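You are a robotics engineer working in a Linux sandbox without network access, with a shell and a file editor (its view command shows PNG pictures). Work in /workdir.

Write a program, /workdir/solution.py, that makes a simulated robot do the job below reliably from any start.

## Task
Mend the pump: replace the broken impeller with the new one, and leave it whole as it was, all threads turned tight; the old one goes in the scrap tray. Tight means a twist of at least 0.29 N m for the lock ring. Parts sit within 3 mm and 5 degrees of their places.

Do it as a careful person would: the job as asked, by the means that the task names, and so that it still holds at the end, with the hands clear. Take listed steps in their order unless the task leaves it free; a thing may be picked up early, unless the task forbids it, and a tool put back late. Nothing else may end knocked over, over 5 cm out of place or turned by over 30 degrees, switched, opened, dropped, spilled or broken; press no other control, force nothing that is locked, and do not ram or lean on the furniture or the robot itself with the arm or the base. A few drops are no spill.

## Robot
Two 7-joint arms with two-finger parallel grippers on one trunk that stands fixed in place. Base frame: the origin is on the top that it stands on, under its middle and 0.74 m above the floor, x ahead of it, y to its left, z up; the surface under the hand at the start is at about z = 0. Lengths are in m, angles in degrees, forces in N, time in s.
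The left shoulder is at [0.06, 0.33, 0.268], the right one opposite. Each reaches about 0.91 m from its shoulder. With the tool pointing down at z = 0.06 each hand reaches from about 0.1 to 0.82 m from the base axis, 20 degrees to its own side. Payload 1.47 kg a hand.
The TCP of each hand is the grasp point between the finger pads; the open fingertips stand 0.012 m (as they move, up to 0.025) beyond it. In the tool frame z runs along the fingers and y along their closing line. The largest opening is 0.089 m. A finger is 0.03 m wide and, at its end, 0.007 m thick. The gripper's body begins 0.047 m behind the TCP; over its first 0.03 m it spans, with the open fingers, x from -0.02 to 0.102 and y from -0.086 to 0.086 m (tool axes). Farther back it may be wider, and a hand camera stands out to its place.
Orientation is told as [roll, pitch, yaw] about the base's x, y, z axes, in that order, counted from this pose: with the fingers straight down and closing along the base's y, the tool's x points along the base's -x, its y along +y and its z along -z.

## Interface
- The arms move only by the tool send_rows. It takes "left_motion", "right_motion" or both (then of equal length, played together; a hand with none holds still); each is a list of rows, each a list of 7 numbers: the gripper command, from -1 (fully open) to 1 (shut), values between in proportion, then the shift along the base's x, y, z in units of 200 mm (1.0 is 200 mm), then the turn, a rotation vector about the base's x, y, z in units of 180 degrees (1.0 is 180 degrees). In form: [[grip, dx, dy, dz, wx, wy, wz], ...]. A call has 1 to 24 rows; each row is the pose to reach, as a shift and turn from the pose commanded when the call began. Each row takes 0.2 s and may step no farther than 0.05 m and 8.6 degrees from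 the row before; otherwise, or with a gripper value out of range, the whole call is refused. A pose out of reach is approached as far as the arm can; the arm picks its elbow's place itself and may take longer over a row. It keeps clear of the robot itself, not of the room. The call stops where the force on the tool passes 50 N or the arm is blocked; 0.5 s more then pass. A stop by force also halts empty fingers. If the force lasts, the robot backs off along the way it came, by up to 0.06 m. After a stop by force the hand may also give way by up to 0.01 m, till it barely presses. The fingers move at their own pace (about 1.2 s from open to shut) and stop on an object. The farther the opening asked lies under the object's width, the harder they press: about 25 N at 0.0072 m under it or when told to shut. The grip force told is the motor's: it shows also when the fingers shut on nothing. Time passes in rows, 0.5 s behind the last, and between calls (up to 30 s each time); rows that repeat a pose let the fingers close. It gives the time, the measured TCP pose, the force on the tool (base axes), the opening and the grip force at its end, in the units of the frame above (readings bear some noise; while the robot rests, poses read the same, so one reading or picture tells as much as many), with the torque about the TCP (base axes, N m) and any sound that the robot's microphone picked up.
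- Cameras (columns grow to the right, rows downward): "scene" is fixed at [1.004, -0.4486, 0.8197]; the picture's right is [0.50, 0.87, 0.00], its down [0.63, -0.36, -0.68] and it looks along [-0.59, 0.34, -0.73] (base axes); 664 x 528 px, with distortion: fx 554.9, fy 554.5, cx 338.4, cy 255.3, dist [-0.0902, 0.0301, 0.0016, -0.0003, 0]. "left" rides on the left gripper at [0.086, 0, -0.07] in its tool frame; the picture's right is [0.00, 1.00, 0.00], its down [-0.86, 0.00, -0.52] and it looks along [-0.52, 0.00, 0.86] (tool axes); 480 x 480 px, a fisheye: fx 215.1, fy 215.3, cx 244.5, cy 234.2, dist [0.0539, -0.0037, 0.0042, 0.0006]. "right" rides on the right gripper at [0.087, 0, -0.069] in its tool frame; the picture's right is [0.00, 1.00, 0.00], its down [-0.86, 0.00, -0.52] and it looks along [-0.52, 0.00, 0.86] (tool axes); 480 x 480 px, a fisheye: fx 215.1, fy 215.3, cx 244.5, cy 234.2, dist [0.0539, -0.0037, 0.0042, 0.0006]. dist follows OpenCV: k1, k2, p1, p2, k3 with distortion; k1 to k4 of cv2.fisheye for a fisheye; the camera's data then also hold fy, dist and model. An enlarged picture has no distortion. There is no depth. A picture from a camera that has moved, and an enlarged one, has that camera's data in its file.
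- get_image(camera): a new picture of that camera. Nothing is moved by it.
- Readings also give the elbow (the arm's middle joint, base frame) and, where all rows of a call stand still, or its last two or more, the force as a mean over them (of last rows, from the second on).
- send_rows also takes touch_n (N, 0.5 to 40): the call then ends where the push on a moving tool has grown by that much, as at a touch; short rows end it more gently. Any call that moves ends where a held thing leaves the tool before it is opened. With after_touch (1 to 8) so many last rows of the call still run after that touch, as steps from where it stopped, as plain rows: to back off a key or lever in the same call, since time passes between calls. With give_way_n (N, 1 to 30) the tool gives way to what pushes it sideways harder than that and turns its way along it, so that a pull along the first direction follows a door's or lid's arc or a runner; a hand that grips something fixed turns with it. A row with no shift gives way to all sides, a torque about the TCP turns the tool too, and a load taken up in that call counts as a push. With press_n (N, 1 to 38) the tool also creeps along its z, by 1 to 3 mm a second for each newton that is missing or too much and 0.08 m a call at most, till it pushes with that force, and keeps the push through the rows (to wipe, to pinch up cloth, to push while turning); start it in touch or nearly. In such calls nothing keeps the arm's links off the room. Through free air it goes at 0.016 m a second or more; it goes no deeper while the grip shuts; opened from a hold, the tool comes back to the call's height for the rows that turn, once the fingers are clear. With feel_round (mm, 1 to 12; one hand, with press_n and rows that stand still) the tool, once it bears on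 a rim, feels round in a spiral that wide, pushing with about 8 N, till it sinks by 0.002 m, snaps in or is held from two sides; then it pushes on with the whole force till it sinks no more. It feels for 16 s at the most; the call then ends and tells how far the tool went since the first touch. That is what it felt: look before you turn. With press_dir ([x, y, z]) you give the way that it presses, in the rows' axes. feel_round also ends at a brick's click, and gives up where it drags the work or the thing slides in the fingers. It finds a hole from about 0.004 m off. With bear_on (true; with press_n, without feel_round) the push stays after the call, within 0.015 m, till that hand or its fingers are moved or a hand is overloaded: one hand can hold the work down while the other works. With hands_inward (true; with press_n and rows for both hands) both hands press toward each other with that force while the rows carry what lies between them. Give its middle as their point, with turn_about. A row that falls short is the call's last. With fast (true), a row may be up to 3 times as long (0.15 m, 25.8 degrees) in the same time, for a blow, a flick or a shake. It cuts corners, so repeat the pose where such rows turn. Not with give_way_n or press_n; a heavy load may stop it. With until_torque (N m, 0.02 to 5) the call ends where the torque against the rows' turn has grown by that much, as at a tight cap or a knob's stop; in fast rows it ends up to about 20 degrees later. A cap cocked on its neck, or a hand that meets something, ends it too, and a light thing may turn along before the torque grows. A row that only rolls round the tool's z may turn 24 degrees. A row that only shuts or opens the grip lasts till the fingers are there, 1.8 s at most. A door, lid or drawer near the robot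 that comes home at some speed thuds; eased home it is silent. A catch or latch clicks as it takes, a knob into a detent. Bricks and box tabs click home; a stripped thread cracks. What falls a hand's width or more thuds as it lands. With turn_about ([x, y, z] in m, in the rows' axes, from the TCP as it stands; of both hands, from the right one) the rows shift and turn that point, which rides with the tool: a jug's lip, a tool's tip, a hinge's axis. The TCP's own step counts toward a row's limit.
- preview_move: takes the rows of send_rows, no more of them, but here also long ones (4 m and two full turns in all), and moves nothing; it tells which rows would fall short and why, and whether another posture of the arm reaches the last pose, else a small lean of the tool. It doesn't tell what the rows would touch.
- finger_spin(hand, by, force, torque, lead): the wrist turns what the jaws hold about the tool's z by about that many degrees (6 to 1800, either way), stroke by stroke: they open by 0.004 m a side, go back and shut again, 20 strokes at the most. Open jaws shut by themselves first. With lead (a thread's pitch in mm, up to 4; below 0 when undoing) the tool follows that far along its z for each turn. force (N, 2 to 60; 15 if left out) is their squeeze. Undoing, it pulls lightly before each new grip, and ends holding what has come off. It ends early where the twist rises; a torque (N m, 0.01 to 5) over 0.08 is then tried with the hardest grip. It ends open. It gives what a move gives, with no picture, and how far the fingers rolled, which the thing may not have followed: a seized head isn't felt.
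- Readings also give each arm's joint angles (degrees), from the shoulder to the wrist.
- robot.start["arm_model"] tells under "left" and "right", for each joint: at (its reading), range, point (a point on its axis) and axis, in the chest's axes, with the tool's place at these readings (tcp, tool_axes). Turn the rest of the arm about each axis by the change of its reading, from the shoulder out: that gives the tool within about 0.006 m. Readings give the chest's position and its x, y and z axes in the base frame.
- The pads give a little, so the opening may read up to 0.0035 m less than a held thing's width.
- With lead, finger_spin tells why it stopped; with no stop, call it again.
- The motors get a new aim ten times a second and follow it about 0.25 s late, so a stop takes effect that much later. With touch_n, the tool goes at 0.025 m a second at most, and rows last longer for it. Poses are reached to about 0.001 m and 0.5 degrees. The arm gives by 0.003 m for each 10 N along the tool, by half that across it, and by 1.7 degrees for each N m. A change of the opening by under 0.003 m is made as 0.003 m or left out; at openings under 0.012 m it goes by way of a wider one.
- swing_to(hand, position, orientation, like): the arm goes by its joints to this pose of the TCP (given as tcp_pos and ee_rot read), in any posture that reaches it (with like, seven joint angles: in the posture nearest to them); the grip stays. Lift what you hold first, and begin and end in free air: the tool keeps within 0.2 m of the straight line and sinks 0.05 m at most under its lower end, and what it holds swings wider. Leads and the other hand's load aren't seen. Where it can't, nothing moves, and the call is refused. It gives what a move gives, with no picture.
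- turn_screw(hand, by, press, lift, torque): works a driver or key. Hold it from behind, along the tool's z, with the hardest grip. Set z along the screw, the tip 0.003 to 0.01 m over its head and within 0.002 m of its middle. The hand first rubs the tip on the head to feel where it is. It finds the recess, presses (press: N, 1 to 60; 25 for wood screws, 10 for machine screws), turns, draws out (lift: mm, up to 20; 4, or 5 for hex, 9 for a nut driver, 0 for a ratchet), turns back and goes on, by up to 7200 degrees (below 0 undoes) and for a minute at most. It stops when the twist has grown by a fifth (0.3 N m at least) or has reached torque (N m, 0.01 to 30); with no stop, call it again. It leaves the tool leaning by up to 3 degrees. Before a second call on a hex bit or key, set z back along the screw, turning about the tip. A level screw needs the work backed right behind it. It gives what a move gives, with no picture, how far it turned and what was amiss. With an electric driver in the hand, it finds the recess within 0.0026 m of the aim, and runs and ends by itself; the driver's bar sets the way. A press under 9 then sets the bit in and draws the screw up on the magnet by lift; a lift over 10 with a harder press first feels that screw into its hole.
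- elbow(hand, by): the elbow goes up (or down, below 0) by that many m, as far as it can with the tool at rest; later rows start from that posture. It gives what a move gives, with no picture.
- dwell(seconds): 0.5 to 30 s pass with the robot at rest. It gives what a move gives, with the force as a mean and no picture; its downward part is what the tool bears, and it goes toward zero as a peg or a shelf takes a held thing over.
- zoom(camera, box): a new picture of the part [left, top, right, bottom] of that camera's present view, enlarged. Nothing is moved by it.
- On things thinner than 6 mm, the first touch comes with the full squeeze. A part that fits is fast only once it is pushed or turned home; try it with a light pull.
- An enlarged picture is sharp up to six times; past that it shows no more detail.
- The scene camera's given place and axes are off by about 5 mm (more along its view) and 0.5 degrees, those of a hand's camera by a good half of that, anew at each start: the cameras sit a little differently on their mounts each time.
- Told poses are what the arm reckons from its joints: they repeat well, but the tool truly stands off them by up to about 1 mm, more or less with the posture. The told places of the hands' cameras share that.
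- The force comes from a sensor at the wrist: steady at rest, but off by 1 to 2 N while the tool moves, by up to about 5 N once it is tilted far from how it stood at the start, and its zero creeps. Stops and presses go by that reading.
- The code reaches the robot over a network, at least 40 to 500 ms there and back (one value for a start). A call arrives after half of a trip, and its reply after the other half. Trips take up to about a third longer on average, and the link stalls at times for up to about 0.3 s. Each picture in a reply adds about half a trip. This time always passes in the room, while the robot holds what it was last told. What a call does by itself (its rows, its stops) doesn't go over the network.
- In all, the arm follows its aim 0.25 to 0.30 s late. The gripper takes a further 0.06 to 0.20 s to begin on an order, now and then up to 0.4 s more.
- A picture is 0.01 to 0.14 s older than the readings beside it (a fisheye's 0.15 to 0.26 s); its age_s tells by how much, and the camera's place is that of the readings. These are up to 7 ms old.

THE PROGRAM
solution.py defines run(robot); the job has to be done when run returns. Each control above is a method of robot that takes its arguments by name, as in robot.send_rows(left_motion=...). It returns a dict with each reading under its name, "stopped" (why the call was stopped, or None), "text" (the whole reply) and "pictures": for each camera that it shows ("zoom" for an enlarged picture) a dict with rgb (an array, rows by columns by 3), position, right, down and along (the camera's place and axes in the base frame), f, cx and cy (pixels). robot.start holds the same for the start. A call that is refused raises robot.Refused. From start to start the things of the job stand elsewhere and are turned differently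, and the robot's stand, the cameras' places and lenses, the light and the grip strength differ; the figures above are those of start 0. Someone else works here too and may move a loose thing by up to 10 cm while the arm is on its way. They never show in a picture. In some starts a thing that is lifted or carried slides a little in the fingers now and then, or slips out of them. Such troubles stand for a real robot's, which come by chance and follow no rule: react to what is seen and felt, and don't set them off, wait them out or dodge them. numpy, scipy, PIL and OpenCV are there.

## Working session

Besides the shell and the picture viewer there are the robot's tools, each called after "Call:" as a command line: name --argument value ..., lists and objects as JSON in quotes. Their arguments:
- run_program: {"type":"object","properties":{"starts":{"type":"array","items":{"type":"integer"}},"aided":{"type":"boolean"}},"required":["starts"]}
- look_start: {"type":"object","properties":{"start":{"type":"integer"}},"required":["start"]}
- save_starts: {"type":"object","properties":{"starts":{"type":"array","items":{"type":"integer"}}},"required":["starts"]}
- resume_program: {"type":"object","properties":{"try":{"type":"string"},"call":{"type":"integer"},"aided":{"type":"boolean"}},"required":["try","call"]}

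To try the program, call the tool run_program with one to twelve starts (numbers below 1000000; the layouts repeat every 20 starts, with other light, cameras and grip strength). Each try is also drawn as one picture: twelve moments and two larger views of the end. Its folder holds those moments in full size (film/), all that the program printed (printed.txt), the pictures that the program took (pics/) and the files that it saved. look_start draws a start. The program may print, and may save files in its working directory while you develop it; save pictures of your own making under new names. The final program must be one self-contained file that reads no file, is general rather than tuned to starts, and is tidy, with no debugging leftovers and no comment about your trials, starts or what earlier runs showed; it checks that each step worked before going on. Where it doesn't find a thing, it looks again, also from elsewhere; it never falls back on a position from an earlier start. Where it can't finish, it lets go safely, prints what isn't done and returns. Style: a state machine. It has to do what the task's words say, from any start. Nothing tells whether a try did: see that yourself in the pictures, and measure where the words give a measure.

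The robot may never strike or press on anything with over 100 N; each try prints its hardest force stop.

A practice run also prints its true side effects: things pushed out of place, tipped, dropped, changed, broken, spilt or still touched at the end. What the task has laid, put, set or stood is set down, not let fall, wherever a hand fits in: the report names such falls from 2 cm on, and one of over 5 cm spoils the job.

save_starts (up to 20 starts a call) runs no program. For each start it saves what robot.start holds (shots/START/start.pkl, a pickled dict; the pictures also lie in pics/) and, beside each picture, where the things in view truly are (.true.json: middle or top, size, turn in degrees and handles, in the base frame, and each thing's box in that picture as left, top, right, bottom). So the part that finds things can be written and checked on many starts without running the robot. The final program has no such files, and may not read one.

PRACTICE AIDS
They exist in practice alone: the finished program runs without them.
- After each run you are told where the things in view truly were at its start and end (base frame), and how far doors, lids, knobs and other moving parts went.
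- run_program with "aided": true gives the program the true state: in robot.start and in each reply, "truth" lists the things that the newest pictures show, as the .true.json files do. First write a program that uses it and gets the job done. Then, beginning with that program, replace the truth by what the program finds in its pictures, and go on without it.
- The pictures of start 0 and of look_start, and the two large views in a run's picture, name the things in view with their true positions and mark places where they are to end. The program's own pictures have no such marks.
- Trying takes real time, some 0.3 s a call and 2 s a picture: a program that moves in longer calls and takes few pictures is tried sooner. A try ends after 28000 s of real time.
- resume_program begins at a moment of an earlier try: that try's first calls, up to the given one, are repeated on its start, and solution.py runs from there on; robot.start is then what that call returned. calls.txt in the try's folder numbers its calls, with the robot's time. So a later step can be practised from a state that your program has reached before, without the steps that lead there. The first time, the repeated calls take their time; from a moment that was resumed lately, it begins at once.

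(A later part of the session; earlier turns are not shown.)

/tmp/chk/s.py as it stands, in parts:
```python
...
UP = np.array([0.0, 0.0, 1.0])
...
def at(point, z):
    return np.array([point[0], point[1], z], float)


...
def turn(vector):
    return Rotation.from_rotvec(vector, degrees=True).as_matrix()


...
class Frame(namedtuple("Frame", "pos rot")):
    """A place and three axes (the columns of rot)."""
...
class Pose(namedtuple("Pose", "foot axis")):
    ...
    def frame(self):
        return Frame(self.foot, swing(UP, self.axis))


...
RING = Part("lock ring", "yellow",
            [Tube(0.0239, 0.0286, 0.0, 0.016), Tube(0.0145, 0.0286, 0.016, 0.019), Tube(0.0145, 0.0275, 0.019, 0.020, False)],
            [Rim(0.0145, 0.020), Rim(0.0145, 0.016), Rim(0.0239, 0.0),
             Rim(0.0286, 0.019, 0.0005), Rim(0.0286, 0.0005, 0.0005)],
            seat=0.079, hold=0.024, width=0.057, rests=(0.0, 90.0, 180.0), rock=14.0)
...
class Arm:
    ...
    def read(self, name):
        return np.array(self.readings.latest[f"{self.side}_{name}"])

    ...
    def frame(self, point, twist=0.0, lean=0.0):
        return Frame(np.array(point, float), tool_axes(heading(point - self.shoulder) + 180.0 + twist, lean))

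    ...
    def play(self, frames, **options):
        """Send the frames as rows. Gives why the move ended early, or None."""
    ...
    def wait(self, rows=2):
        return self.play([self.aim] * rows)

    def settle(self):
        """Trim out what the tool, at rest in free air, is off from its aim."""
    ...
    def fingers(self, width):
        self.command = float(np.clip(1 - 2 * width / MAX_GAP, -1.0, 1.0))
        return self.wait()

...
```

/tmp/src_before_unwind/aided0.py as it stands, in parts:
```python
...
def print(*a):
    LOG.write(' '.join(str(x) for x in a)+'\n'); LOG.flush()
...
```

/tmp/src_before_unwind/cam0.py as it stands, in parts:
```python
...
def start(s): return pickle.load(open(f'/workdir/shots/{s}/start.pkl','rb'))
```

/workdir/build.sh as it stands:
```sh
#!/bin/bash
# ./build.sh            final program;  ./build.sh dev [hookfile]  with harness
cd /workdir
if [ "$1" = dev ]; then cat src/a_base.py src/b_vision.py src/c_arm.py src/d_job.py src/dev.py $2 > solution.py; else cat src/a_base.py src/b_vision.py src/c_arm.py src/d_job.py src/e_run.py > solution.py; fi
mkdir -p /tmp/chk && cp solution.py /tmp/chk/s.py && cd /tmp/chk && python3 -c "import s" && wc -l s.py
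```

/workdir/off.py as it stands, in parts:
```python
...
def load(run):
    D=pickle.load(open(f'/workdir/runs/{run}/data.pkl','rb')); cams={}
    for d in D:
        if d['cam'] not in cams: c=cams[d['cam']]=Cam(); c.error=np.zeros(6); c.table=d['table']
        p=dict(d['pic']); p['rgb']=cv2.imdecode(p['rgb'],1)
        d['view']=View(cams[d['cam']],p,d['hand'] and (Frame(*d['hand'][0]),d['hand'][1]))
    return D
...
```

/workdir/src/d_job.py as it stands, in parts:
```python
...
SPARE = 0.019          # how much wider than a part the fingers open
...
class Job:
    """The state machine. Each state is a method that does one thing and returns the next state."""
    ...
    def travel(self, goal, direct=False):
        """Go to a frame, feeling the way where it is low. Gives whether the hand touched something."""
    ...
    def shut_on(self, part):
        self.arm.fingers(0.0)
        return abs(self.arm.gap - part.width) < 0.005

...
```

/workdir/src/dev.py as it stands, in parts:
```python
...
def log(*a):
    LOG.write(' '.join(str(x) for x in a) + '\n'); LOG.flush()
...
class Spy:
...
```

```bash
cd /workdir && cat src/dev.py src/hook_drop.py; cat brief.py; ls runs | tail -30
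```

```text
# ======== development harness ========
import resource, pickle, time, traceback, os
np.set_printoptions(precision=1, suppress=True, linewidth=200)
LOG = open('log.txt', 'w'); DATA = []; TRUTH = {}; J = [None]
NAMES = {RING: 'lock ring', COVER: 'pump cover', OLD: 'broken impeller', NEW: 'new impeller', CLOSED: 'lock ring'}
def log(*a):
    LOG.write(' '.join(str(x) for x in a) + '\n'); LOG.flush()
def now():
    return J[0].main.readings.latest['t']
class Spy:
    def __init__(s, r): s.r = r; s.start = r.start; s.Refused = r.Refused; s.note(r.start)
    def note(s, x):
        for t in x.get('truth', []): TRUTH[t['name']] = t
    def __getattr__(s, n):
        f = getattr(s.r, n)
        def g(**k):
            try: x = f(**k)
            except s.Refused as e: log('      REFUSED', n, str(e)[:200]); raise
            s.note(x)
            if n == 'send_rows':
                ex = [l for l in x['text'].split('\n') if not l.startswith(('left_', 'right_', 'chest', 't:', 'left joints', 'right joints'))]
                sd = 'left' if 'left_motion' in k else 'right'
                if J[0] and J[0].torque > 0 and J[0].main.gap < .06: log('        Tz', x[sd + '_wrist_torque'][2], x[sd + '_ee_rot'][2], TRUTH.get('lock ring', {}).get('yaw'))
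                if J[0] and J[0].held is not None and ('touch_n' in k or 'feel_round' in k) and J[0].state == 'insert':
                    rot = Rotation.from_euler('xyz', x[sd + '_ee_rot'], degrees=True).as_matrix() @ TOOL_DOWN
                    log('        foot', (J[0].held.out_of(Frame(np.array(x[sd + '_tcp_pos']), rot)).foot - J[0].pump) * 1000)
                if x['stopped'] or any(w in x['text'] for w in ('reach', 'sound', 'thud', 'click', 'crack', 'leant', 'first touch')): log('      !', x['t'], x[sd + '_tcp_pos'], x[sd + '_wrist_force'], x[sd + '_wrist_torque'], [e[:150] for e in ex])
            if n == 'preview_move' and 'fall short' in x['text']: log('      preview:', x['text'][:140].replace('\n', ' '))
            return x
        return g
def terr(part, pose):
    t = TRUTH.get(NAMES[part])
    if pose is None: return 'none' + (f" truth {t['centre']} {t['tilt']}" if t else '')
    m = pose.point(.01) if part is CLOSED else part.middle(pose)
    return f"mid {m*1000} tilt {pose.tilt:.1f}" + (f" ERR {(m-t['centre'])*1000} ttilt {t['tilt']}" if t else '')
def keep(tag, v, part, extra):
    p = dict(v.picture); p['rgb'] = cv2.imencode('.jpg', p['rgb'][..., ::-1], [1, 97])[1]
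    DATA.append(dict(tag=tag, jpg=1, pic=p, hand=(tuple(v.hand[0]), v.hand[1]) if v.hand else None, table=v.camera.table, error=v.camera.error, name=NAMES[part], closed=part is CLOSED, truth=TRUTH.get(NAMES[part]), pump=J[0].pump, cam=v.camera.name, **extra))
_best = best_fit
def best_fit(part, view, groups, leeway, reach, axes=np.eye(3), others=(), **k):
    t = time.time(); f = _best(part, view, groups, leeway, reach, axes, others, **k)
    if DATA and J[-1] is view: DATA[-1]['fits'].append((f.pose and tuple(f.pose), f.score))
    else: keep('fit', view, part, dict(id=id(view), fits=[(f.pose and tuple(f.pose), f.score)], first=tuple(groups[0][0]), others=[(o.name, tuple(p)) for o, p in others])); J[1:] = [view]
    log(f"    fit#{len(DATA)-1} {part.name} {view.camera.name} n{sum(map(len,groups))} sc {f.score:.2f} {terr(part, f.pose)} ({time.time()-t:.1f}s)")
    return f
def spy_state(name):
    f = getattr(Job, name)
    def g(self, *a):
        if name != 'give_up': log(f"{now():6.1f} {name.upper()} [{len(self.steps)}] {self.arm.side} tcp {self.arm.tool.pos*1000} tw {self.arm.twist_of(self.arm.tool):.0f} gap {self.arm.gap} j {self.arm.read('joint angles').round().astype(int).tolist()} ey {self.arm.read('elbow')[1]:.2f}" + (f" held {self.held.foot*1000} ang {self.held_angle():.1f}" if self.held is not None else ''))
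        self.state = name
        try:
            if name in HOOKS: HOOKS[name](self)
            return f(self, *a)
        except (Slipped, Blocked, Stuck) as e:
            log('   EXC', type(e).__name__, e, [f'{x.name}:{x.lineno}' for x in traceback.extract_tb(e.__traceback__)[1:]]); raise
    g.__name__ = name; setattr(Job, name, g)
for _n in 'survey measure_pump take_stock locate grasp unscrew lift inspect set_down scrap insert let_go screw_on tighten check refit finish recover back_off give_up'.split(): spy_state(_n)
def spy_result(name, fmt):
    f = getattr(Job, name)
    def g(self, *a, **k):
        r = f(self, *a, **k); log('   ', name, fmt(self, r)); return r
    setattr(Job, name, g)
spy_result('choose_grip', lambda s, r: f'{s.arm.side} {r and tuple(map(float, r))}'.replace('.0,', ',').replace('.0)', ')'))
spy_result('tighten', lambda s, r: f"torque {s.torque:.2f} ring yaw {TRUTH.get('lock ring', {}).get('yaw')}"); Job.tighten.__name__ = 'tighten'
spy_result('unwind', lambda s, r: f"UNWOUND {s.arm.side} {s.arm.tool.pos*1000} {s.arm.read('joint angles')}")
spy_result('ring_height', lambda s, r: r and round(r * 1000, 2))
spy_result('measure_grip', lambda s, r: f'{r} {s.held.foot*1000} {s.held_angle():.1f}')
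_route = Job.route
def route(self, goal):
    r = _route(self, goal)
    if r[0].pos[2] > max(self.arm.aim.pos[2], TRAVEL) + .001: log('    HIGH ROUTE', self.arm.aim.pos * 1000, goal.pos * 1000)
    return r
Job.route = route
_easiest = Job.easiest
def easiest(self, frames, costs, tries=None, gap=None):
    i = _easiest(self, frames, costs, tries, gap); c = [max(self.crowding(x, gap or self.part.width + SPARE) for x in f) for f in frames]
    log('    easiest', i, i is not None and (round(costs[i], 2), round(c[i], 2)), 'first', round(c[0], 2), 'max', round(max(c), 1)); return i
Job.easiest = easiest
_cal = calibrate
def calibrate(v, g):
    r = _cal(v, g); log('    calibrated', round(r.score, 2), terr(CLOSED, r.pose), v[0].camera.error * [1000, 1000, 1000, 10, 10, 10]); return r
HOOKS = {}
def run(robot):
    job = J[0] = Job(Spy(robot))
    try: job.run()
    except Exception: log(traceback.format_exc()); raise
    finally:
        pickle.dump(DATA, open('data.pkl', 'wb')); np.save('top.npy', job.room.top)
        c = Counter()
        for (k, n), v in job.visits.items(): c[n] += v
        print({n: c[n] for n in ('grasp', 'set_down', 'insert', 'screw_on', 'recover', 'back_off') if c[n]}, 'MB', resource.getrusage(0).ru_maxrss // 1024, 'cpu', round(time.process_time()))

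# ---- dev only: let parts fall on purpose
import random
DROPPED = Counter(); _travel = Job.travel; P_DROP = 0.55
def travel(self, goal, direct=False):
    if self.held is not None and not DROPPED[len(self.steps)]:
        DROPPED[len(self.steps)] = 1
        rnd = random.Random(int(abs(self.pump[0] * 1e7)) + len(self.steps))
        if rnd.random() < P_DROP:
            arm = self.arm
            frames = arm.line(arm.aim, goal.at_height(TRAVEL), 0.02, 8.0)
            k = rnd.randint(0, min(len(frames), 8))
            if k: arm.play(frames[:k])
            arm.command = 1 - 2 * (self.part.width + .008) / MAX_GAP
            arm.play((frames[k:] + [frames[-1]] * 3)[:3]); arm.fingers(0.0)
            log('   DROP', self.part.name, arm.tool.pos * 1000)
            raise Slipped
    return _travel(self, goal, direct)
Job.travel = travel
"""python3 brief.py run... : the story of the recoveries"""
import sys,re
for run in sys.argv[1:]:
    print('==',run); last=None; out=[]; line=''
    L=open(f'/workdir/runs/{run}/log.txt').read().split('\n')
    for l in L:
        m=re.match(r'\s*([\d.]+) ([A-Z_]+) \[(\d)\] (\w+)',l)
        if 'fit#' in l:
            s=float(re.search(r'sc ([\d.]+)',l).group(1))
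            if last is None or s>=last[0]: last=(s,l)
        if m:
            t,st,n,arm=m.groups()
            if st=='GRASP':
                if line: print(line)
                d=''
                if last:
                    q=re.search(r'fit(#\d+) (\w+).* sc ([\d.]+) mid (\[.*?\]) tilt ([\d.]+) ERR (\[.*?\]) ttilt (\d+)',last[1])
                    if q:
                        import numpy as np
                        f=lambda x:np.array(x[1:-1].split(),float)
                        d=f"{q[1]} {q[2]} sc{q[3]} {f(q[4]).round().astype(int).tolist()} t{float(q[5]):.0f}/{q[7]} e{np.linalg.norm(f(q[6])):.0f}"
                line=f"{float(t):5.0f} [{n}] {d}:"
            elif st not in('LOCATE','INSPECT','LIFT','UNSCREW','SCREW_ON','RECOVER','BACK_OFF','LET_GO'): line+=' '+st.lower()
            if st in('LOCATE','GRASP'): last=None
        if 'choose_grip' in l: line+=' '+l.split()[1][0]+''.join(l.split()[2:])
        if 'UNWOUND' in l: line+=' UNWIND'
        if 'DROP' in l: line+=' DROP'
        if 'left the tool' in l: line+=' SLIP'
        if 'EXC' in l and 'Slipped' not in l: line+=' '+l.split()[1].upper()+re.search(r"\['(\w+:\d+)",l).group(1)
        if 'measure_grip False' in l: line+=' NOMEASURE'
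        if 'first touch' in l: line+=' feel'
        if 'HIGH' in l and not line.endswith('HIGH'): line+=' HIGH'
        if 'leant' in l: line+=' LEANT'
        if 'passed its limit' in l or 'was blocked' in l: line+=' HIT'
        if 'out of reach' in l: line+=' REACH'
    print(line)
029_start7
029_start9
030_start7
031_start0
031_start1
031_start3
031_start7
032_start3
033_start3
034_start0
035_start20
035_start21
035_start22
035_start23
035_start24
035_start25
035_start26
035_start27
035_start28
035_start29
036_start30
036_start31
036_start32
036_start33
036_start34
036_start35
036_start36
036_start37
036_start38
036_start39
```

```bash
cd /workdir && for r in runs/035_start2[0-4] runs/036_start3[0-3]; do echo == $r; grep -n -E "SCREW_ON|TIGHTEN|Tz|tighten|ring_height|CHECK|twist|torque" $r/log.txt | tail -22 | cut -c1-230; done; ls runs/035_start20; cat runs/035_start20/printed.txt; tail -30 runs/035_start20/calls.txt
```

```text
== runs/035_start20
177:    ring_height 1.32
178: 700.1 SCREW_ON [0] right tcp [551.1 -74.7 105.3] tw -130 gap 0.0579 j [37, 24, -11, 107, 6, 50, 126] ey -0.24
180:    ring_height -0.05
181:      ! 719.1 [0.5513, -0.0755, 0.1046] [-0.1, 0.7, 0.0] [0.27, -0.44, -0.21] ['stopped in row 16 (right hand): the torque grew by the amount asked; the commanded pose is now the measured one']
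182: 719.1 TIGHTEN [0] right tcp [551.3 -75.5 104.6] tw 94 gap 0.0576 j [4, 26, 26, 106, -14, 51, -84] ey -0.29
183:        Tz 0.3 -59.7 97.0
184:        Tz 0.32 -60.5 97.0
185:        Tz 0.34 -61.6 97.0
186:        Tz 0.3 -62.4 97.0
187:        Tz 0.25 -63.8 97.0
188:        Tz 0.18 -64.9 97.0
189:        Tz 0.13 -65.8 97.0
190:        Tz 0.15 -66.8 97.0
191:        Tz 0.23 -67.5 97.0
192:        Tz 0.43 -68.5 96.0
193:        Tz 0.43 -69.5 96.0
194:        Tz 0.33 -70.4 95.0
195:        Tz 0.58 -71.2 95.0
196:    tighten torque 0.57 ring yaw 95.0
197: 735.9 CHECK [0] right tcp [550.9 -74.9 104.1] tw 81 gap 0.056 j [6, 26, 24, 106, -13, 50, -73] ey -0.29
198:        Tz 0.01 -72.3 95.0
201:    ring_height -0.23
== runs/035_start21
177: 678.6 SCREW_ON [0] left tcp [453.   74.9 106.6] tw -130 gap 0.0561 j [13, 10, 20, 127, -5, 43, -127] ey 0.29
179:    ring_height 1.77
180: 720.3 SCREW_ON [0] left tcp [452.5  74.6 104.8] tw -130 gap 0.0575 j [10, 11, 24, 127, -6, 44, -126] ey 0.29
182:    ring_height 0.24
183:      ! 742.4 [0.4499, 0.0731, 0.1048] [-1.2, 0.0, -0.1] [-0.46, -0.71, -0.24] ['stopped in row 23 (left hand): the torque grew by the amount asked; the commanded pose is now the measured one']
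184: 742.4 TIGHTEN [0] left tcp [449.9  73.1 104.8] tw 77 gap 0.0575 j [29, 9, 5, 128, -1, 43, 78] ey 0.28
185:        Tz 0.19 -137.6 -101.0
186:        Tz 0.31 -138.7 -102.0
187:        Tz 0.36 -139.4 -102.0
188:        Tz 0.42 -140.5 -103.0
189:        Tz 0.39 -141.6 -103.0
190:        Tz 0.42 -142.5 -103.0
191:        Tz 0.36 -143.7 -103.0
192:        Tz 0.34 -144.6 -103.0
193:        Tz 0.01 -145.9 -103.0
194:        Tz 0.3 -146.6 -103.0
195:        Tz 0.47 -147.4 -103.0
196:        Tz 0.55 -148.5 -104.0
197:    tighten torque 0.52 ring yaw -104.0
198: 759.9 CHECK [0] left tcp [450.2  73.8 105.3] tw 65 gap 0.0561 j [28, 9, 6, 128, -2, 43, 66] ey 0.28
199:        Tz 0.02 -149.2 -104.0
202:    ring_height 0.42
== runs/035_start22
193: 615.8 SCREW_ON [0] left tcp [274.   51.2 190.1] tw 0 gap 0.0765 j [44, -21, 8, 144, 4, 56, -3] ey 0.36
195:    ring_height 5.84
196: 629.3 SCREW_ON [0] left tcp [275.3  49.7 107.7] tw -130 gap 0.0576 j [50, -11, 2, 151, 1, 40, -131] ey 0.33
198:    ring_height 4.33
199: 646.4 SCREW_ON [0] left tcp [275.9  49.8 108. ] tw -130 gap 0.056 j [48, -11, 4, 151, 1, 40, -131] ey 0.33
201:    ring_height 2.83
202: 663.0 SCREW_ON [0] left tcp [275.6  49.6 106.3] tw -130 gap 0.0576 j [46, -10, 6, 150, 2, 40, -131] ey 0.33
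204:    ring_height 1.63
205: 700.3 SCREW_ON [0] left tcp [271.7  49.9 104.5] tw -130 gap 0.0563 j [46, -11, 8, 151, 2, 39, -132] ey 0.33
207:    ring_height -0.08
208:      ! 714.3 [0.2741, 0.0495, 0.105] [-0.1, 1.5, 1.8] [0.02, -0.16, -0.1] ['stopped in row 20 (left hand): the torque grew by the amount asked; the commanded pose is now the measured one']
209: 714.3 TIGHTEN [0] left tcp [274.1  49.5 105. ] tw 85 gap 0.0576 j [21, -12, 32, 151, 10, 40, 78] ey 0.31
210:        Tz 0.36 -148.5 -5.0
211:        Tz 0.28 -149.4 -6.0
212:        Tz 0.47 -150.3 -7.0
213:    tighten torque 0.46 ring yaw -7.0
214: 718.3 CHECK [0] left tcp [274.2  49.5 104.7] tw 82 gap 0.0576 j [22, -12, 32, 151, 10, 40, 75] ey 0.31
215:        Tz 0.0 -151.4 -7.0
218:    ring_height -0.89
== runs/035_start23
161:    ring_height 4.4
162: 553.5 SCREW_ON [0] left tcp [274.8 150.  107.7] tw -130 gap 0.0571 j [53, -28, -14, 164, -9, 43, -123] ey 0.41
164:    ring_height 3.08
165: 567.6 SCREW_ON [0] left tcp [274.6 149.8 106.2] tw -130 gap 0.0567 j [52, -27, -14, 164, -9, 43, -124] ey 0.41
167:    ring_height 1.69
168: 606.9 SCREW_ON [0] left tcp [275.5 150.1 103.8] tw -130 gap 0.058 j [51, -27, -13, 164, -8, 42, -124] ey 0.40
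170:    ring_height 0.19
171:      ! 625.5 [0.2755, 0.1501, 0.1037] [5.3, -2.8, 0.4] [0.04, 0.4, -0.13] ['stopped in row 18 (left hand): the torque grew by the amount asked; the commanded pose is now the measured one']
172: 625.5 TIGHTEN [0] left tcp [275.5 150.1 103.7] tw 91 gap 0.0565 j [12, -29, 30, 163, 21, 44, 76] ey 0.33
173:        Tz -0.06 -131.0 3.0
174:        Tz 0.02 -131.8 3.0
175:        Tz 0.15 -132.6 2.0
176:        Tz 0.33 -133.7 1.0
177:        Tz 0.17 -134.4 1.0
178:        Tz 0.13 -135.3 0.0
179:        Tz 0.29 -136.1 0.0
180:        Tz 0.29 -137.0 -1.0
181:        Tz 0.77 -138.0 -2.0
182:    tighten torque 0.78 ring yaw -2.0
183: 637.2 CHECK [0] left tcp [275.8 150.2 103.4] tw 82 gap 0.0565 j [14, -29, 28, 164, 20, 44, 67] ey 0.33
184:        Tz 0.0 -139.1 -2.0
187:    ring_height -0.07
== runs/035_start24
163:    ring_height 1.43
164: 629.8 SCREW_ON [0] left tcp [223.8  -0.1 104.2] tw -130 gap 0.0575 j [58, -8, 6, 148, 1, 39, -131] ey 0.32
166:    ring_height -0.02
167:      ! 647.9 [0.2244, -0.0001, 0.1051] [-0.5, 0.3, 3.1] [0.46, 0.2, -0.22] ['stopped in row 16 (left hand): the torque grew by the amount asked; the commanded pose is now the measured one']
168: 647.9 TIGHTEN [0] left tcp [224.4  -0.1 105.1] tw 95 gap 0.0575 j [36, -8, 28, 148, 6, 40, 90] ey 0.31
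169:        Tz 0.25 -149.8 5.0
170:        Tz 0.2 -151.0 4.0
171:        Tz 0.2 -151.9 4.0
172:        Tz 0.3 -152.9 4.0
173:        Tz 0.39 -153.8 3.0
174:        Tz 0.41 -154.7 3.0
175:        Tz 0.4 -155.7 3.0
176:        Tz 0.34 -156.9 3.0
177:        Tz 0.3 -158.0 3.0
178:        Tz 0.02 -159.3 3.0
179:        Tz 0.24 -159.9 3.0
180:        Tz 0.32 -160.8 3.0
181:        Tz 0.5 -161.8 3.0
182:    tighten torque 0.52 ring yaw 3.0
183: 665.0 CHECK [0] left tcp [224.8  -0.4 105.5] tw 82 gap 0.056 j [36, -8, 27, 147, 6, 40, 77] ey 0.31
184:        Tz -0.02 -162.4 3.0
187:    ring_height -0.56
== runs/036_start30
153: 582.6 SCREW_ON [0] left tcp [275.3 100.2 190. ] tw -0 gap 0.0763 j [36, -29, 10, 150, 6, 58, -5] ey 0.38
155:    ring_height 6.1
156: 603.3 SCREW_ON [0] left tcp [275.4  99.8 106.8] tw -130 gap 0.0576 j [52, -19, -5, 158, -2, 41, -128] ey 0.37
158:    ring_height 4.45
159: 622.7 SCREW_ON [0] left tcp [275.4  99.8 107.1] tw -130 gap 0.0561 j [51, -19, -4, 158, -2, 41, -128] ey 0.37
161:    ring_height 3.22
162: 641.1 SCREW_ON [0] left tcp [275.2  99.9 105.8] tw -130 gap 0.0576 j [51, -18, -5, 158, -2, 40, -129] ey 0.37
164:    ring_height 1.72
165: 684.6 SCREW_ON [0] left tcp [275.5  99.7 103.7] tw -130 gap 0.0576 j [50, -18, -3, 158, -2, 41, -129] ey 0.36
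167:    ring_height 0.12
168:      ! 704.1 [0.275, 0.0995, 0.1044] [0.5, -0.3, -0.1] [-0.16, -0.05, -0.2] ['head pan, tilt: [41.8, 67.1]', 'stopped in row 17 (left hand): the torque grew by the amount asked; the commanded pose is now the measured one']
169: 704.1 TIGHTEN [0] left tcp [275.   99.5 104.4] tw 92 gap 0.0563 j [17, -21, 31, 157, 16, 42, 79] ey 0.32
170:        Tz 0.4 -135.9 0.0
171:        Tz 0.44 -136.8 -1.0
172:        Tz 0.38 -137.6 -1.0
173:        Tz 0.7 -138.5 -2.0
174:    tighten torque 0.71 ring yaw -2.0
175: 710.1 CHECK [0] left tcp [274.9  99.7 104.3] tw 88 gap 0.0563 j [18, -20, 30, 158, 16, 42, 76] ey 0.32
176:        Tz 0.0 -139.6 -2.0
179:    ring_height -0.05
== runs/036_start31
156: 662.4 SCREW_ON [0] left tcp [226.5  47.4 189.8] tw 1 gap 0.0766 j [78, -27, -18, 148, -9, 58, 8] ey 0.42
158:    ring_height 5.81
159: 685.0 SCREW_ON [0] left tcp [225.9  49.5 106.7] tw -130 gap 0.0568 j [87, -18, -29, 155, -13, 42, -120] ey 0.38
161:    ring_height 4.74
162: 705.8 SCREW_ON [0] left tcp [225.8  49.7 107.1] tw -130 gap 0.0571 j [79, -17, -20, 156, -9, 41, -123] ey 0.37
164:    ring_height 2.97
165: 723.8 SCREW_ON [0] left tcp [225.6  49.7 106. ] tw -130 gap 0.0581 j [72, -17, -14, 156, -6, 40, -126] ey 0.37
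167:    ring_height 1.86
168: 767.8 SCREW_ON [0] left tcp [225.1  49.7 103.2] tw -130 gap 0.0561 j [67, -16, -8, 156, -3, 40, -128] ey 0.36
170:    ring_height 0.28
171:      ! 789.0 [0.2241, 0.0491, 0.105] [-0.4, 0.1, 0.0] [-0.4, -0.19, -0.33] ['stopped in row 18 (left hand): the torque grew by the amount asked; the commanded pose is now the measured one']
172: 789.0 TIGHTEN [0] left tcp [224.1  49.1 105. ] tw 90 gap 0.0578 j [38, -17, 22, 156, 10, 41, 82] ey 0.34
173:        Tz 0.33 -150.4 -7.0
174:        Tz 0.51 -151.4 -8.0
175:    tighten torque 0.51 ring yaw -8.0
176: 793.2 CHECK [0] left tcp [224.1  49.2 104.6] tw 88 gap 0.0578 j [38, -17, 22, 156, 10, 41, 80] ey 0.34
177:        Tz 0.0 -152.0 -8.0
180:    ring_height -0.22
== runs/036_start32
191:    ring_height 1.53
192: 660.1 SCREW_ON [0] right tcp [549.9 -75.4 104.7] tw -130 gap 0.0575 j [37, 24, -11, 107, 6, 49, 126] ey -0.24
194:    ring_height 0.05
195:      ! 678.2 [0.5497, -0.0743, 0.1051] [2.1, 1.9, -0.3] [-0.13, 0.45, -0.26] ['stopped in row 17 (right hand): the torque grew by the amount asked; the commanded pose is now the measured one']
196: 678.2 TIGHTEN [0] right tcp [549.7 -74.3 105.1] tw 92 gap 0.0575 j [5, 26, 26, 107, -14, 50, -83] ey -0.29
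197:        Tz 0.28 -61.3 95.0
198:        Tz 0.24 -62.2 95.0
199:        Tz 0.34 -63.0 95.0
200:        Tz 0.3 -64.2 95.0
201:        Tz 0.29 -65.2 95.0
202:        Tz 0.23 -66.2 95.0
203:        Tz 0.19 -67.2 95.0
204:        Tz 0.24 -68.3 95.0
205:        Tz 0.09 -69.2 95.0
206:        Tz 0.34 -70.2 94.0
207:        Tz 0.37 -70.9 94.0
208:        Tz 0.44 -71.8 93.0
209:        Tz 0.55 -72.7 93.0
210:    tighten torque 0.56 ring yaw 93.0
211: 693.3 CHECK [0] right tcp [549.7 -73.8 104.6] tw 80 gap 0.0561 j [7, 26, 24, 106, -13, 50, -71] ey -0.29
212:        Tz 0.0 -72.8 93.0
215:    ring_height -0.13
== runs/036_start33
172: 721.2 SCREW_ON [0] left tcp [224.9  50.9 190. ] tw 1 gap 0.0763 j [53, -27, 6, 149, 3, 58, -2] ey 0.40
174:    ring_height 5.92
175: 744.4 SCREW_ON [0] left tcp [223.7  50.8 106.8] tw -130 gap 0.0576 j [66, -17, -7, 156, -3, 41, -127] ey 0.36
177:    ring_height 4.25
178: 765.6 SCREW_ON [0] left tcp [223.7  50.8 107.8] tw -130 gap 0.0562 j [64, -17, -5, 156, -2, 41, -128] ey 0.36
180:    ring_height 2.93
181: 786.6 SCREW_ON [0] left tcp [223.2  50.9 105.5] tw -130 gap 0.0576 j [63, -16, -3, 156, -1, 41, -130] ey 0.36
183:    ring_height 1.41
184: 830.1 SCREW_ON [0] left tcp [228.4  50.3 104.2] tw -130 gap 0.0562 j [61, -16, -2, 156, -1, 39, -129] ey 0.36
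186:    ring_height 0.27
187:      ! 858.2 [0.2262, 0.0513, 0.1037] [-0.4, 1.1, 2.1] [0.49, 0.14, -0.27] ['stopped in row 20 (left hand): the torque grew by the amount asked; the commanded pose is now the measured one']
188: 858.2 TIGHTEN [0] left tcp [226.2  51.3 103.7] tw 84 gap 0.0576 j [27, -18, 33, 156, 15, 42, 72] ey 0.33
189:        Tz 0.38 -156.1 -102.0
190:        Tz 0.51 -157.0 -103.0
191:    tighten torque 0.50 ring yaw -103.0
192: 862.5 CHECK [0] left tcp [226.2  51.3 103.4] tw 82 gap 0.0576 j [28, -18, 33, 156, 15, 41, 70] ey 0.33
193:        Tz 0.01 -157.7 -103.0
196:    ring_height -0.55
calls.txt
data.pkl
film
film.png
log.txt
pics
printed.txt
solution.py
top.npy
The pump is mended; its lock ring was turned tight with 0.57 N m.
{'grasp': 7, 'set_down': 2, 'insert': 3, 'screw_on': 5, 'back_off': 1} MB 211 cpu 26
455 709.4 s send_rows
456 710.6 s send_rows
457 711.9 s send_rows
458 712.9 s send_rows
459 713.1 s zoom
460 715.2 s send_rows
461 719.1 s send_rows
462 720.3 s send_rows
463 721.5 s send_rows
464 722.7 s send_rows
465 723.9 s send_rows
466 725.1 s send_rows
467 726.3 s send_rows
468 727.5 s send_rows
469 728.7 s send_rows
470 729.9 s send_rows
471 731.1 s send_rows
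472 732.3 s send_rows
473 733.5 s send_rows
474 734.7 s send_rows
475 735.9 s send_rows
476 737.5 s send_rows
477 739.5 s send_rows
478 740.5 s send_rows
479 740.7 s zoom
480 742.0 s send_rows
481 742.2 s zoom
482 744.1 s send_rows
483 747.3 s send_rows
484 748.5 s send_rows
```

```bash
cd /workdir && cat > /tmp/yaw.py <<'E'
import pickle,glob,re,sys
for r in sorted(glob.glob('runs/03[56]_*')):
    D=pickle.load(open(r+'/data.pkl','rb'))
    T=[d['truth'] for d in D if d['name']=='lock ring' and d['truth']]
    L=open(r+'/log.txt').read()
    tz=[float(x) for x in re.findall(r'Tz ([-\d.]+) ',L)]
    print(r,T[0]['yaw'],T[-1]['yaw'],round((T[-1]['yaw']-T[0]['yaw']+180)%360-180),T[0]['centre'][2],T[-1]['centre'][2],max(tz))
print(T[0],T[-1])
E
python3 /tmp/yaw.py
```

```text
runs/035_start20 0.0 95.0 95 0.089 0.089 0.58
runs/035_start21 180.0 -104.0 76 0.089 0.089 0.55
runs/035_start22 -90.0 -7.0 83 0.089 0.089 0.47
runs/035_start23 -90.0 -2.0 88 0.089 0.089 0.77
runs/035_start24 -90.0 3.0 93 0.089 0.089 0.5
runs/035_start25 -90.0 0.0 90 0.089 0.089 0.5
runs/035_start26 0.0 93.0 93 0.089 0.089 0.58
runs/035_start27 180.0 -28.0 152 0.089 0.089 0.55
runs/035_start28 -90.0 -1.0 89 0.089 0.089 0.56
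runs/035_start29 0.0 126.0 126 0.089 0.089 0.51
runs/036_start30 -90.0 -2.0 88 0.089 0.089 0.7
runs/036_start31 -90.0 -8.0 82 0.089 0.089 0.51
runs/036_start32 0.0 93.0 93 0.089 0.089 0.55
runs/036_start33 -90.0 -103.0 -13 0.089 0.089 0.51
runs/036_start34 -90.0 9.0 99 0.089 0.089 0.58
runs/036_start35 -90.0 2.0 92 0.089 0.089 0.55
runs/036_start36 -180.0 -97.0 83 0.089 0.089 0.7
runs/036_start37 -90.0 12.0 102 0.089 0.089 0.52
runs/036_start38 -90.0 0.0 90 0.089 0.089 0.62
runs/036_start39 -90.0 0.0 90 0.089 0.089 0.49
{'name': 'lock ring', 'centre': [0.275, 0.05, 0.089], 'size': [0.058, 0.058, 0.02], 'yaw': -90.0, 'tilt': 0, 'foot_top_z': [0.079, 0.099]} {'name': 'lock ring', 'centre': [0.275, 0.05, 0.089], 'size': [0.058, 0.058, 0.02], 'yaw': 0.0, 'tilt': 0, 'foot_top_z': [0.079, 0.099]}
```

```bash
cd /workdir && tail -3 runs/035_start22/calls.txt && head -30 runs/035_start22/log.txt | cut -c1-200 && grep -n "UNSCREW" runs/035_start22/log.txt | head -2 && cat > /tmp/hook_t.py <<'E'


def run(robot):
    robot.start['arm_model']={'left':{'point':[[.06,.33,0]]},'right':{'point':[[.06,-.33,0]]}}
    robot.start['pictures']={c: robot.get_image(camera=c)['pictures'][c] for c in ('left','right','scene')}
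    job = J[0] = Job(Spy(robot))
    job.state='x'
    arm = job.arm = job.main
    p = np.array([0.2745,0.0497,0.0])
    arm.fingers(RING.width+SPARE)
    job.travel(arm.frame(at(p,0.1035), 60)); arm.settle()
    job.shut_on(RING)
    print('idle', arm.read('wrist_torque'))
    def yaw():
        x = robot.get_image(camera='left')
        return [ (t['yaw'],t['centre']) for t in x['truth'] if t['name']=='lock ring']
    for i in range(14):
        arm.play([Frame(arm.aim.pos, turn(-0.5*UP) @ arm.aim.rot)]*2)
        print('fwd', i, arm.read('ee_rot')[2], arm.read('wrist_torque')[2], yaw())
        if arm.read('wrist_torque')[2] > .36: break
    for i in range(50):
        arm.play([Frame(arm.aim.pos, turn(0.5*UP) @ arm.aim.rot)]*2)
        print('back', i, arm.read('ee_rot')[2], arm.read('wrist_torque')[2], yaw())
    arm.fingers(RING.width+SPARE)
E
./build.sh dev /tmp/hook_t.py
```

```text
528 725.2 s send_rows
529 728.2 s send_rows
530 729.4 s send_rows
   0.0 SURVEY [6] left tcp [301.7 249.8 394. ] tw -162 gap 0.0888 j [74, -51, -28, 123, -22, 104, -130] ey 0.53
    fit#0 closed pump left n1 sc 0.96 mid [273.5  49.7  95.6] tilt 0.2 ERR [-1.5 -0.3  6.6] ttilt 0 (0.2s)
  11.4 MEASURE_PUMP [6] left tcp [301.7 249.8 394. ] tw -162 gap 0.0888 j [74, -51, -28, 123, -22, 104, -130] ey 0.53
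    unwind UNWOUND left [455.1 -52.9 420. ] [ 43.5  21.1   0.8  57.4  -0.2 101.6  -0.1]
    fit#1 closed pump left n1 sc 0.99 mid [273.4  50.6  95.1] tilt 0.2 ERR [-1.6  0.6  6.1] ttilt 0 (0.3s)
    fit#2 closed pump left n1 sc 0.95 mid [275.3  48.9  95.9] tilt 0.2 ERR [ 0.3 -1.1  6.9] ttilt 0 (0.2s)
    fit#3 closed pump left n1 sc 0.97 mid [273.3  51.1  96.1] tilt 0.2 ERR [-1.7  1.1  7.1] ttilt 0 (0.2s)
    fit#4 closed pump left n1 sc 0.97 mid [272.3  48.3  95.9] tilt 0.2 ERR [-2.7 -1.7  6.9] ttilt 0 (0.2s)
    fit#5 closed pump left n1 sc 0.95 mid [275.3  49.   96. ] tilt 0.3 ERR [ 0.3 -1.   7. ] ttilt 0 (0.2s)
    fit#6 closed pump left n1 sc 0.90 mid [275.7  49.4  96.2] tilt 0.2 ERR [ 0.7 -0.6  7.2] ttilt 0 (0.3s)
    fit#7 closed pump left n1 sc 0.79 mid [272.4  48.1  95.6] tilt 0.5 ERR [-2.6 -1.9  6.6] ttilt 0 (0.3s)
    fit#8 closed pump left n1 sc 0.58 mid [274.5  51.5  93.3] tilt 1.9 ERR [-0.5  1.5  4.3] ttilt 0 (0.2s)
    calibrated 0.94 mid [273.7  49.5  89. ] tilt 0.0 ERR [-1.3 -0.5 -0. ] ttilt 0 [-2.6 -2.9  6.2  1.5  2.8 -2.4]
  54.7 TAKE_STOCK [6] left tcp [274.3  48.7 127.4] tw -120 gap 0.0888 j [76, -15, -24, 149, -8, 44, -113] ey 0.36
    fit#9 new impeller left n1 sc 0.88 mid [152.1 -68.7  34.7] tilt 0.2 ERR [-0.9 -0.7 -0.3] ttilt 0 (0.3s)
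  63.4 LOCATE [6] left tcp [273.4  49.6 329.6] tw -0 gap 0.0888 j [56, -25, -2, 124, -1, 80, 1] ey 0.39
    fit#10 lock ring left n1 sc 0.99 mid [273.8  49.7  87.8] tilt 0.5 ERR [-1.2 -0.3 -1.2] ttilt 0 (0.7s)
  64.5 GRASP [6] left tcp [273.4  49.6 329.6] tw -0 gap 0.0888 j [56, -25, -2, 124, -1, 80, 1] ey 0.39
    easiest 0 (0.0, np.float64(1.42)) first 1.42 max 1.4
    choose_grip left (0, 0, 0, 0, 0)
  86.8 UNSCREW [6] left tcp [274.7  50.  103.1] tw -0 gap 0.0576 j [54, -10, -1, 151, 0, 39, 0] ey 0.33
 100.3 UNSCREW [6] left tcp [275.1  50.6 103.3] tw 130 gap 0.0579 j [38, -11, 15, 151, 4, 39, 127] ey 0.32
 118.2 UNSCREW [6] left tcp [274.9  50.2 104.4] tw 130 gap 0.0576 j [37, -11, 16, 151, 4, 40, 127] ey 0.32
 135.5 UNSCREW [6] left tcp [274.9  50.8 105.7] tw 130 gap 0.0563 j [37, -11, 16, 151, 5, 40, 127] ey 0.32
 153.0 UNSCREW [6] left tcp [275.1  50.9 107.2] tw 130 gap 0.0576 j [37, -11, 16, 151, 4, 40, 127] ey 0.32
 171.4 UNSCREW [6] left tcp [274.8  50.3 108.5] tw 130 gap 0.0576 j [36, -11, 16, 150, 5, 41, 127] ey 0.32
 172.8 LIFT [6] left tcp [274.5  50.  111.3] tw 130 gap 0.0576 j [37, -12, 16, 150, 5, 41, 126] ey 0.32
 177.7 INSPECT [6] left tcp [273.5  49.6 190.6] tw 130 gap 0.0576 j [37, -21, 15, 144, 6, 57, 125] ey 0.35 held [-0.7 -0.7 24. ] ang -0.1
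    fit#11 lock ring left n1 sc 0.90 mid [271.9  48.5 177.3] tilt 0.2 ERR [-1.1 -0.5 -0.7] ttilt 0 (0.3s)
    measure_grip True [-1.4 -1.2 23. ] 0.1
21:  86.8 UNSCREW [6] left tcp [274.7  50.  103.1] tw -0 gap 0.0576 j [54, -10, -1, 151, 0, 39, 0] ey 0.33
22: 100.3 UNSCREW [6] left tcp [275.1  50.6 103.3] tw 130 gap 0.0579 j [38, -11, 15, 151, 4, 39, 127] ey 0.32
1687 s.py
```

Call:
resume_program --try "035_start22" --call 530 --aided true

```text
start 22: the program ran to its end; ended at 805 s after 116 calls; force stops 0; side effects: none; picture: runs/037_start22/film.png
truly, at the start (base frame, m): new impeller middle [0.153, -0.068, 0.035], turned 30.0 degrees; pump cover middle [0.275, 0.05, 0.108], turned -90.0 degrees; lock ring middle [0.275, 0.05, 0.089], turned -90.0 degrees; broken impeller middle [0.275, 0.05, 0.075], turned -90.0 degrees; pump scrap top [0.275, 0.32, 0.004], turned -90.0 degrees; leaflet middle [0.607, 0.079, 0.133], turned -101.0 degrees; scrap tray middle [0.275, 0.32, 0.015], turned -90.0 degrees
truly, at the end (base frame, m): pump cover middle [0.274, 0.05, 0.108], turned -85.0 degrees; lock ring middle [0.275, 0.05, 0.089], turned 17.0 degrees; broken impeller middle [0.274, 0.318, 0.02], turned 127.0 degrees; pump scrap top [0.275, 0.32, 0.004], turned -90.0 degrees; impeller holder middle [0.147, -0.135, 0.009], turned -119.0 degrees; scrap tray middle [0.275, 0.32, 0.015], turned -90.0 degrees; leaflet middle [0.607, 0.079, 0.133], turned -101.0 degrees
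 0.089])]
back 1 -172.3 0.18 [(-7.0, [0.275, 0.05, 0.089])]
back 2 -171.9 0.02 [(-7.0, [0.275, 0.05, 0.089])]
back 3 -171.5 -0.27 [(-7.0, [0.275, 0.05, 0.089])]
back 4 -171.0 -0.02 [(-6.0, [0.275, 0.05, 0.089])]
back 5 -170.5 0.07 [(-6.0, [0.275, 0.05, 0.089])]
back 6 -169.9 -0.03 [(-5.0, [0.275, 0.05, 0.089])]
back 7 -169.4 -0.23 [(-5.0, [0.275, 0.05, 0.089])]
back 8 -168.9 0.04 [(-4.0, [0.275, 0.05, 0.089])]
back 9 -168.4 0.17 [(-4.0, [0.275, 0.05, 0.089])]
back 10 -167.9 -0.11 [(-3.0, [0.275, 0.05, 0.089])]
back 11 -167.2 -0.05 [(-2.0, [0.275, 0.05, 0.089])]
back 12 -166.7 -0.08 [(-2.0, [0.275, 0.05, 0.089])]
back 13 -166.4 0.0 [(-2.0, [0.275, 0.05, 0.089])]
back 14 -166.0 -0.03 [(-1.0, [0.275, 0.05, 0.089])]
back 15 -165.2 0.04 [(0.0, [0.275, 0.05, 0.089])]
back 16 -164.9 0.05 [(0.0, [0.275, 0.05, 0.089])]
back 17 -164.2 0.04 [(1.0, [0.275, 0.05, 0.089])]
back 18 -163.8 -0.01 [(1.0, [0.275, 0.05, 0.089])]
back 19 -163.3 -0.02 [(1.0, [0.275, 0.05, 0.089])]
back 20 -162.8 0.01 [(2.0, [0.275, 0.05, 0.089])]
back 21 -162.4 0.03 [(2.0, [0.275, 0.05, 0.089])]
back 22 -161.5 0.03 [(3.0, [0.275, 0.05, 0.089])]
back 23 -161.1 -0.02 [(4.0, [0.275, 0.05, 0.089])]
back 24 -160.6 -0.05 [(4.0, [0.275, 0.05, 0.089])]
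back 25 -160.1 0.03 [(5.0, [0.275, 0.05, 0.089])]
back 26 -159.6 0.04 [(5.0, [0.275, 0.05, 0.089])]
back 27 -159.2 0.04 [(6.0, [0.275, 0.05, 0.089])]
back 28 -158.7 0.04 [(6.0, [0.275, 0.05, 0.089])]
back 29 -158.2 -0.05 [(7.0, [0.275, 0.05, 0.089])]
back 30 -157.7 -0.05 [(7.0, [0.275, 0.05, 0.089])]
back 31 -157.3 -0.01 [(7.0, [0.275, 0.05, 0.089])]
back 32 -156.9 -0.04 [(8.0, [0.275, 0.05, 0.089])]
back 33 -156.0 -0.02 [(9.0, [0.275, 0.05, 0.089])]
back 34 -155.6 -0.05 [(9.0, [0.275, 0.05, 0.089])]
back 35 -155.1 0.0 [(10.0, [0.275, 0.05, 0.089])]
back 36 -154.6 0.02 [(10.0, [0.275, 0.05, 0.089])]
back 37 -154.1 0.0 [(11.0, [0.275, 0.05, 0.089])]
back 38 -153.6 -0.05 [(11.0, [0.275, 0.05, 0.089])]
back 39 -153.1 -0.06 [(12.0, [0.275, 0.05, 0.089])]
back 40 -152.6 -0.04 [(12.0, [0.275, 0.05, 0.089])]
back 41 -152.1 0.05 [(13.0, [0.275, 0.05, 0.089])]
back 42 -151.6 0.0 [(13.0, [0.275, 0.05, 0.089])]
back 43 -151.1 -0.04 [(14.0, [0.275, 0.05, 0.089])]
back 44 -150.5 -0.03 [(14.0, [0.275, 0.05, 0.089])]
back 45 -150.0 -0.02 [(15.0, [0.275, 0.05, 0.089])]
back 46 -149.6 0.02 [(15.0, [0.275, 0.05, 0.089])]
back 47 -149.1 0.03 [(15.0, [0.275, 0.05, 0.089])]
back 48 -148.6 0.04 [(16.0, [0.275, 0.05, 0.089])]
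back 49 -148.1 0.04 [(16.0, [0.275, 0.05, 0.089])]
```

```bash
cd /workdir && head -24 runs/037_start22/printed.txt
```

```text
idle [-1.   0.  -0.1]
fwd 0 -172.7 0.43 [(-7.0, [0.275, 0.05, 0.089])]
back 0 -172.7 0.32 [(-7.0, [0.275, 0.05, 0.089])]
back 1 -172.3 0.18 [(-7.0, [0.275, 0.05, 0.089])]
back 2 -171.9 0.02 [(-7.0, [0.275, 0.05, 0.089])]
back 3 -171.5 -0.27 [(-7.0, [0.275, 0.05, 0.089])]
back 4 -171.0 -0.02 [(-6.0, [0.275, 0.05, 0.089])]
back 5 -170.5 0.07 [(-6.0, [0.275, 0.05, 0.089])]
back 6 -169.9 -0.03 [(-5.0, [0.275, 0.05, 0.089])]
back 7 -169.4 -0.23 [(-5.0, [0.275, 0.05, 0.089])]
back 8 -168.9 0.04 [(-4.0, [0.275, 0.05, 0.089])]
back 9 -168.4 0.17 [(-4.0, [0.275, 0.05, 0.089])]
back 10 -167.9 -0.11 [(-3.0, [0.275, 0.05, 0.089])]
back 11 -167.2 -0.05 [(-2.0, [0.275, 0.05, 0.089])]
back 12 -166.7 -0.08 [(-2.0, [0.275, 0.05, 0.089])]
back 13 -166.4 0.0 [(-2.0, [0.275, 0.05, 0.089])]
back 14 -166.0 -0.03 [(-1.0, [0.275, 0.05, 0.089])]
back 15 -165.2 0.04 [(0.0, [0.275, 0.05, 0.089])]
back 16 -164.9 0.05 [(0.0, [0.275, 0.05, 0.089])]
back 17 -164.2 0.04 [(1.0, [0.275, 0.05, 0.089])]
back 18 -163.8 -0.01 [(1.0, [0.275, 0.05, 0.089])]
back 19 -163.3 -0.02 [(1.0, [0.275, 0.05, 0.089])]
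back 20 -162.8 0.01 [(2.0, [0.275, 0.05, 0.089])]
back 21 -162.4 0.03 [(2.0, [0.275, 0.05, 0.089])]
```

```bash
cd /workdir && awk '$2>80 && $2<90' runs/035_start22/calls.txt; cat > /tmp/hook_t.py <<'E'


def run(robot):
    robot.start['arm_model']={'left':{'point':[[.06,.33,0]]},'right':{'point':[[.06,-.33,0]]}}
    robot.start['pictures']={c: robot.get_image(camera=c)['pictures'][c] for c in ('left','right','scene')}
    job = J[0] = Job(Spy(robot))
    job.state='x'
    arm = job.arm = job.main
    p = np.array([0.2745,0.0497,0.0])
    arm.fingers(RING.width+SPARE)
    job.travel(arm.frame(at(p,0.1035), 0)); arm.settle()
    print('idle', arm.read('wrist_torque').tolist())
    job.shut_on(RING)
    print('shut', arm.read('wrist_torque').tolist(), arm.read('wrist_force').tolist())
    def yaw():
        x = robot.get_image(camera='left')
        return [t['yaw'] for t in x['truth'] if t['name']=='lock ring']
    def tz():
        out=[]
        for _ in range(5):
            arm.wait(2); out.append(float(arm.read('wrist_torque')[2]))
        return out
    for i in range(30):
        arm.play([Frame(arm.aim.pos, turn(0.5*UP) @ arm.aim.rot)]*2)
        print('back', i, arm.read('ee_rot')[2], arm.read('wrist_torque')[2], tz(), yaw())
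    for i in range(50):
        arm.play([Frame(arm.aim.pos, turn(-0.5*UP) @ arm.aim.rot)]*2)
        t=tz()
        print('fwd', i, arm.read('ee_rot')[2], t, yaw())
        if np.mean(t)>0.6: break
    arm.fingers(RING.width+SPARE)
E
./build.sh dev /tmp/hook_t.py
```

```text
64 80.1 s send_rows
65 81.1 s send_rows
66 82.2 s send_rows
67 83.2 s send_rows
68 84.2 s send_rows
69 85.2 s send_rows
70 86.8 s send_rows
71 88.2 s send_rows
72 89.2 s send_rows
1694 s.py
```

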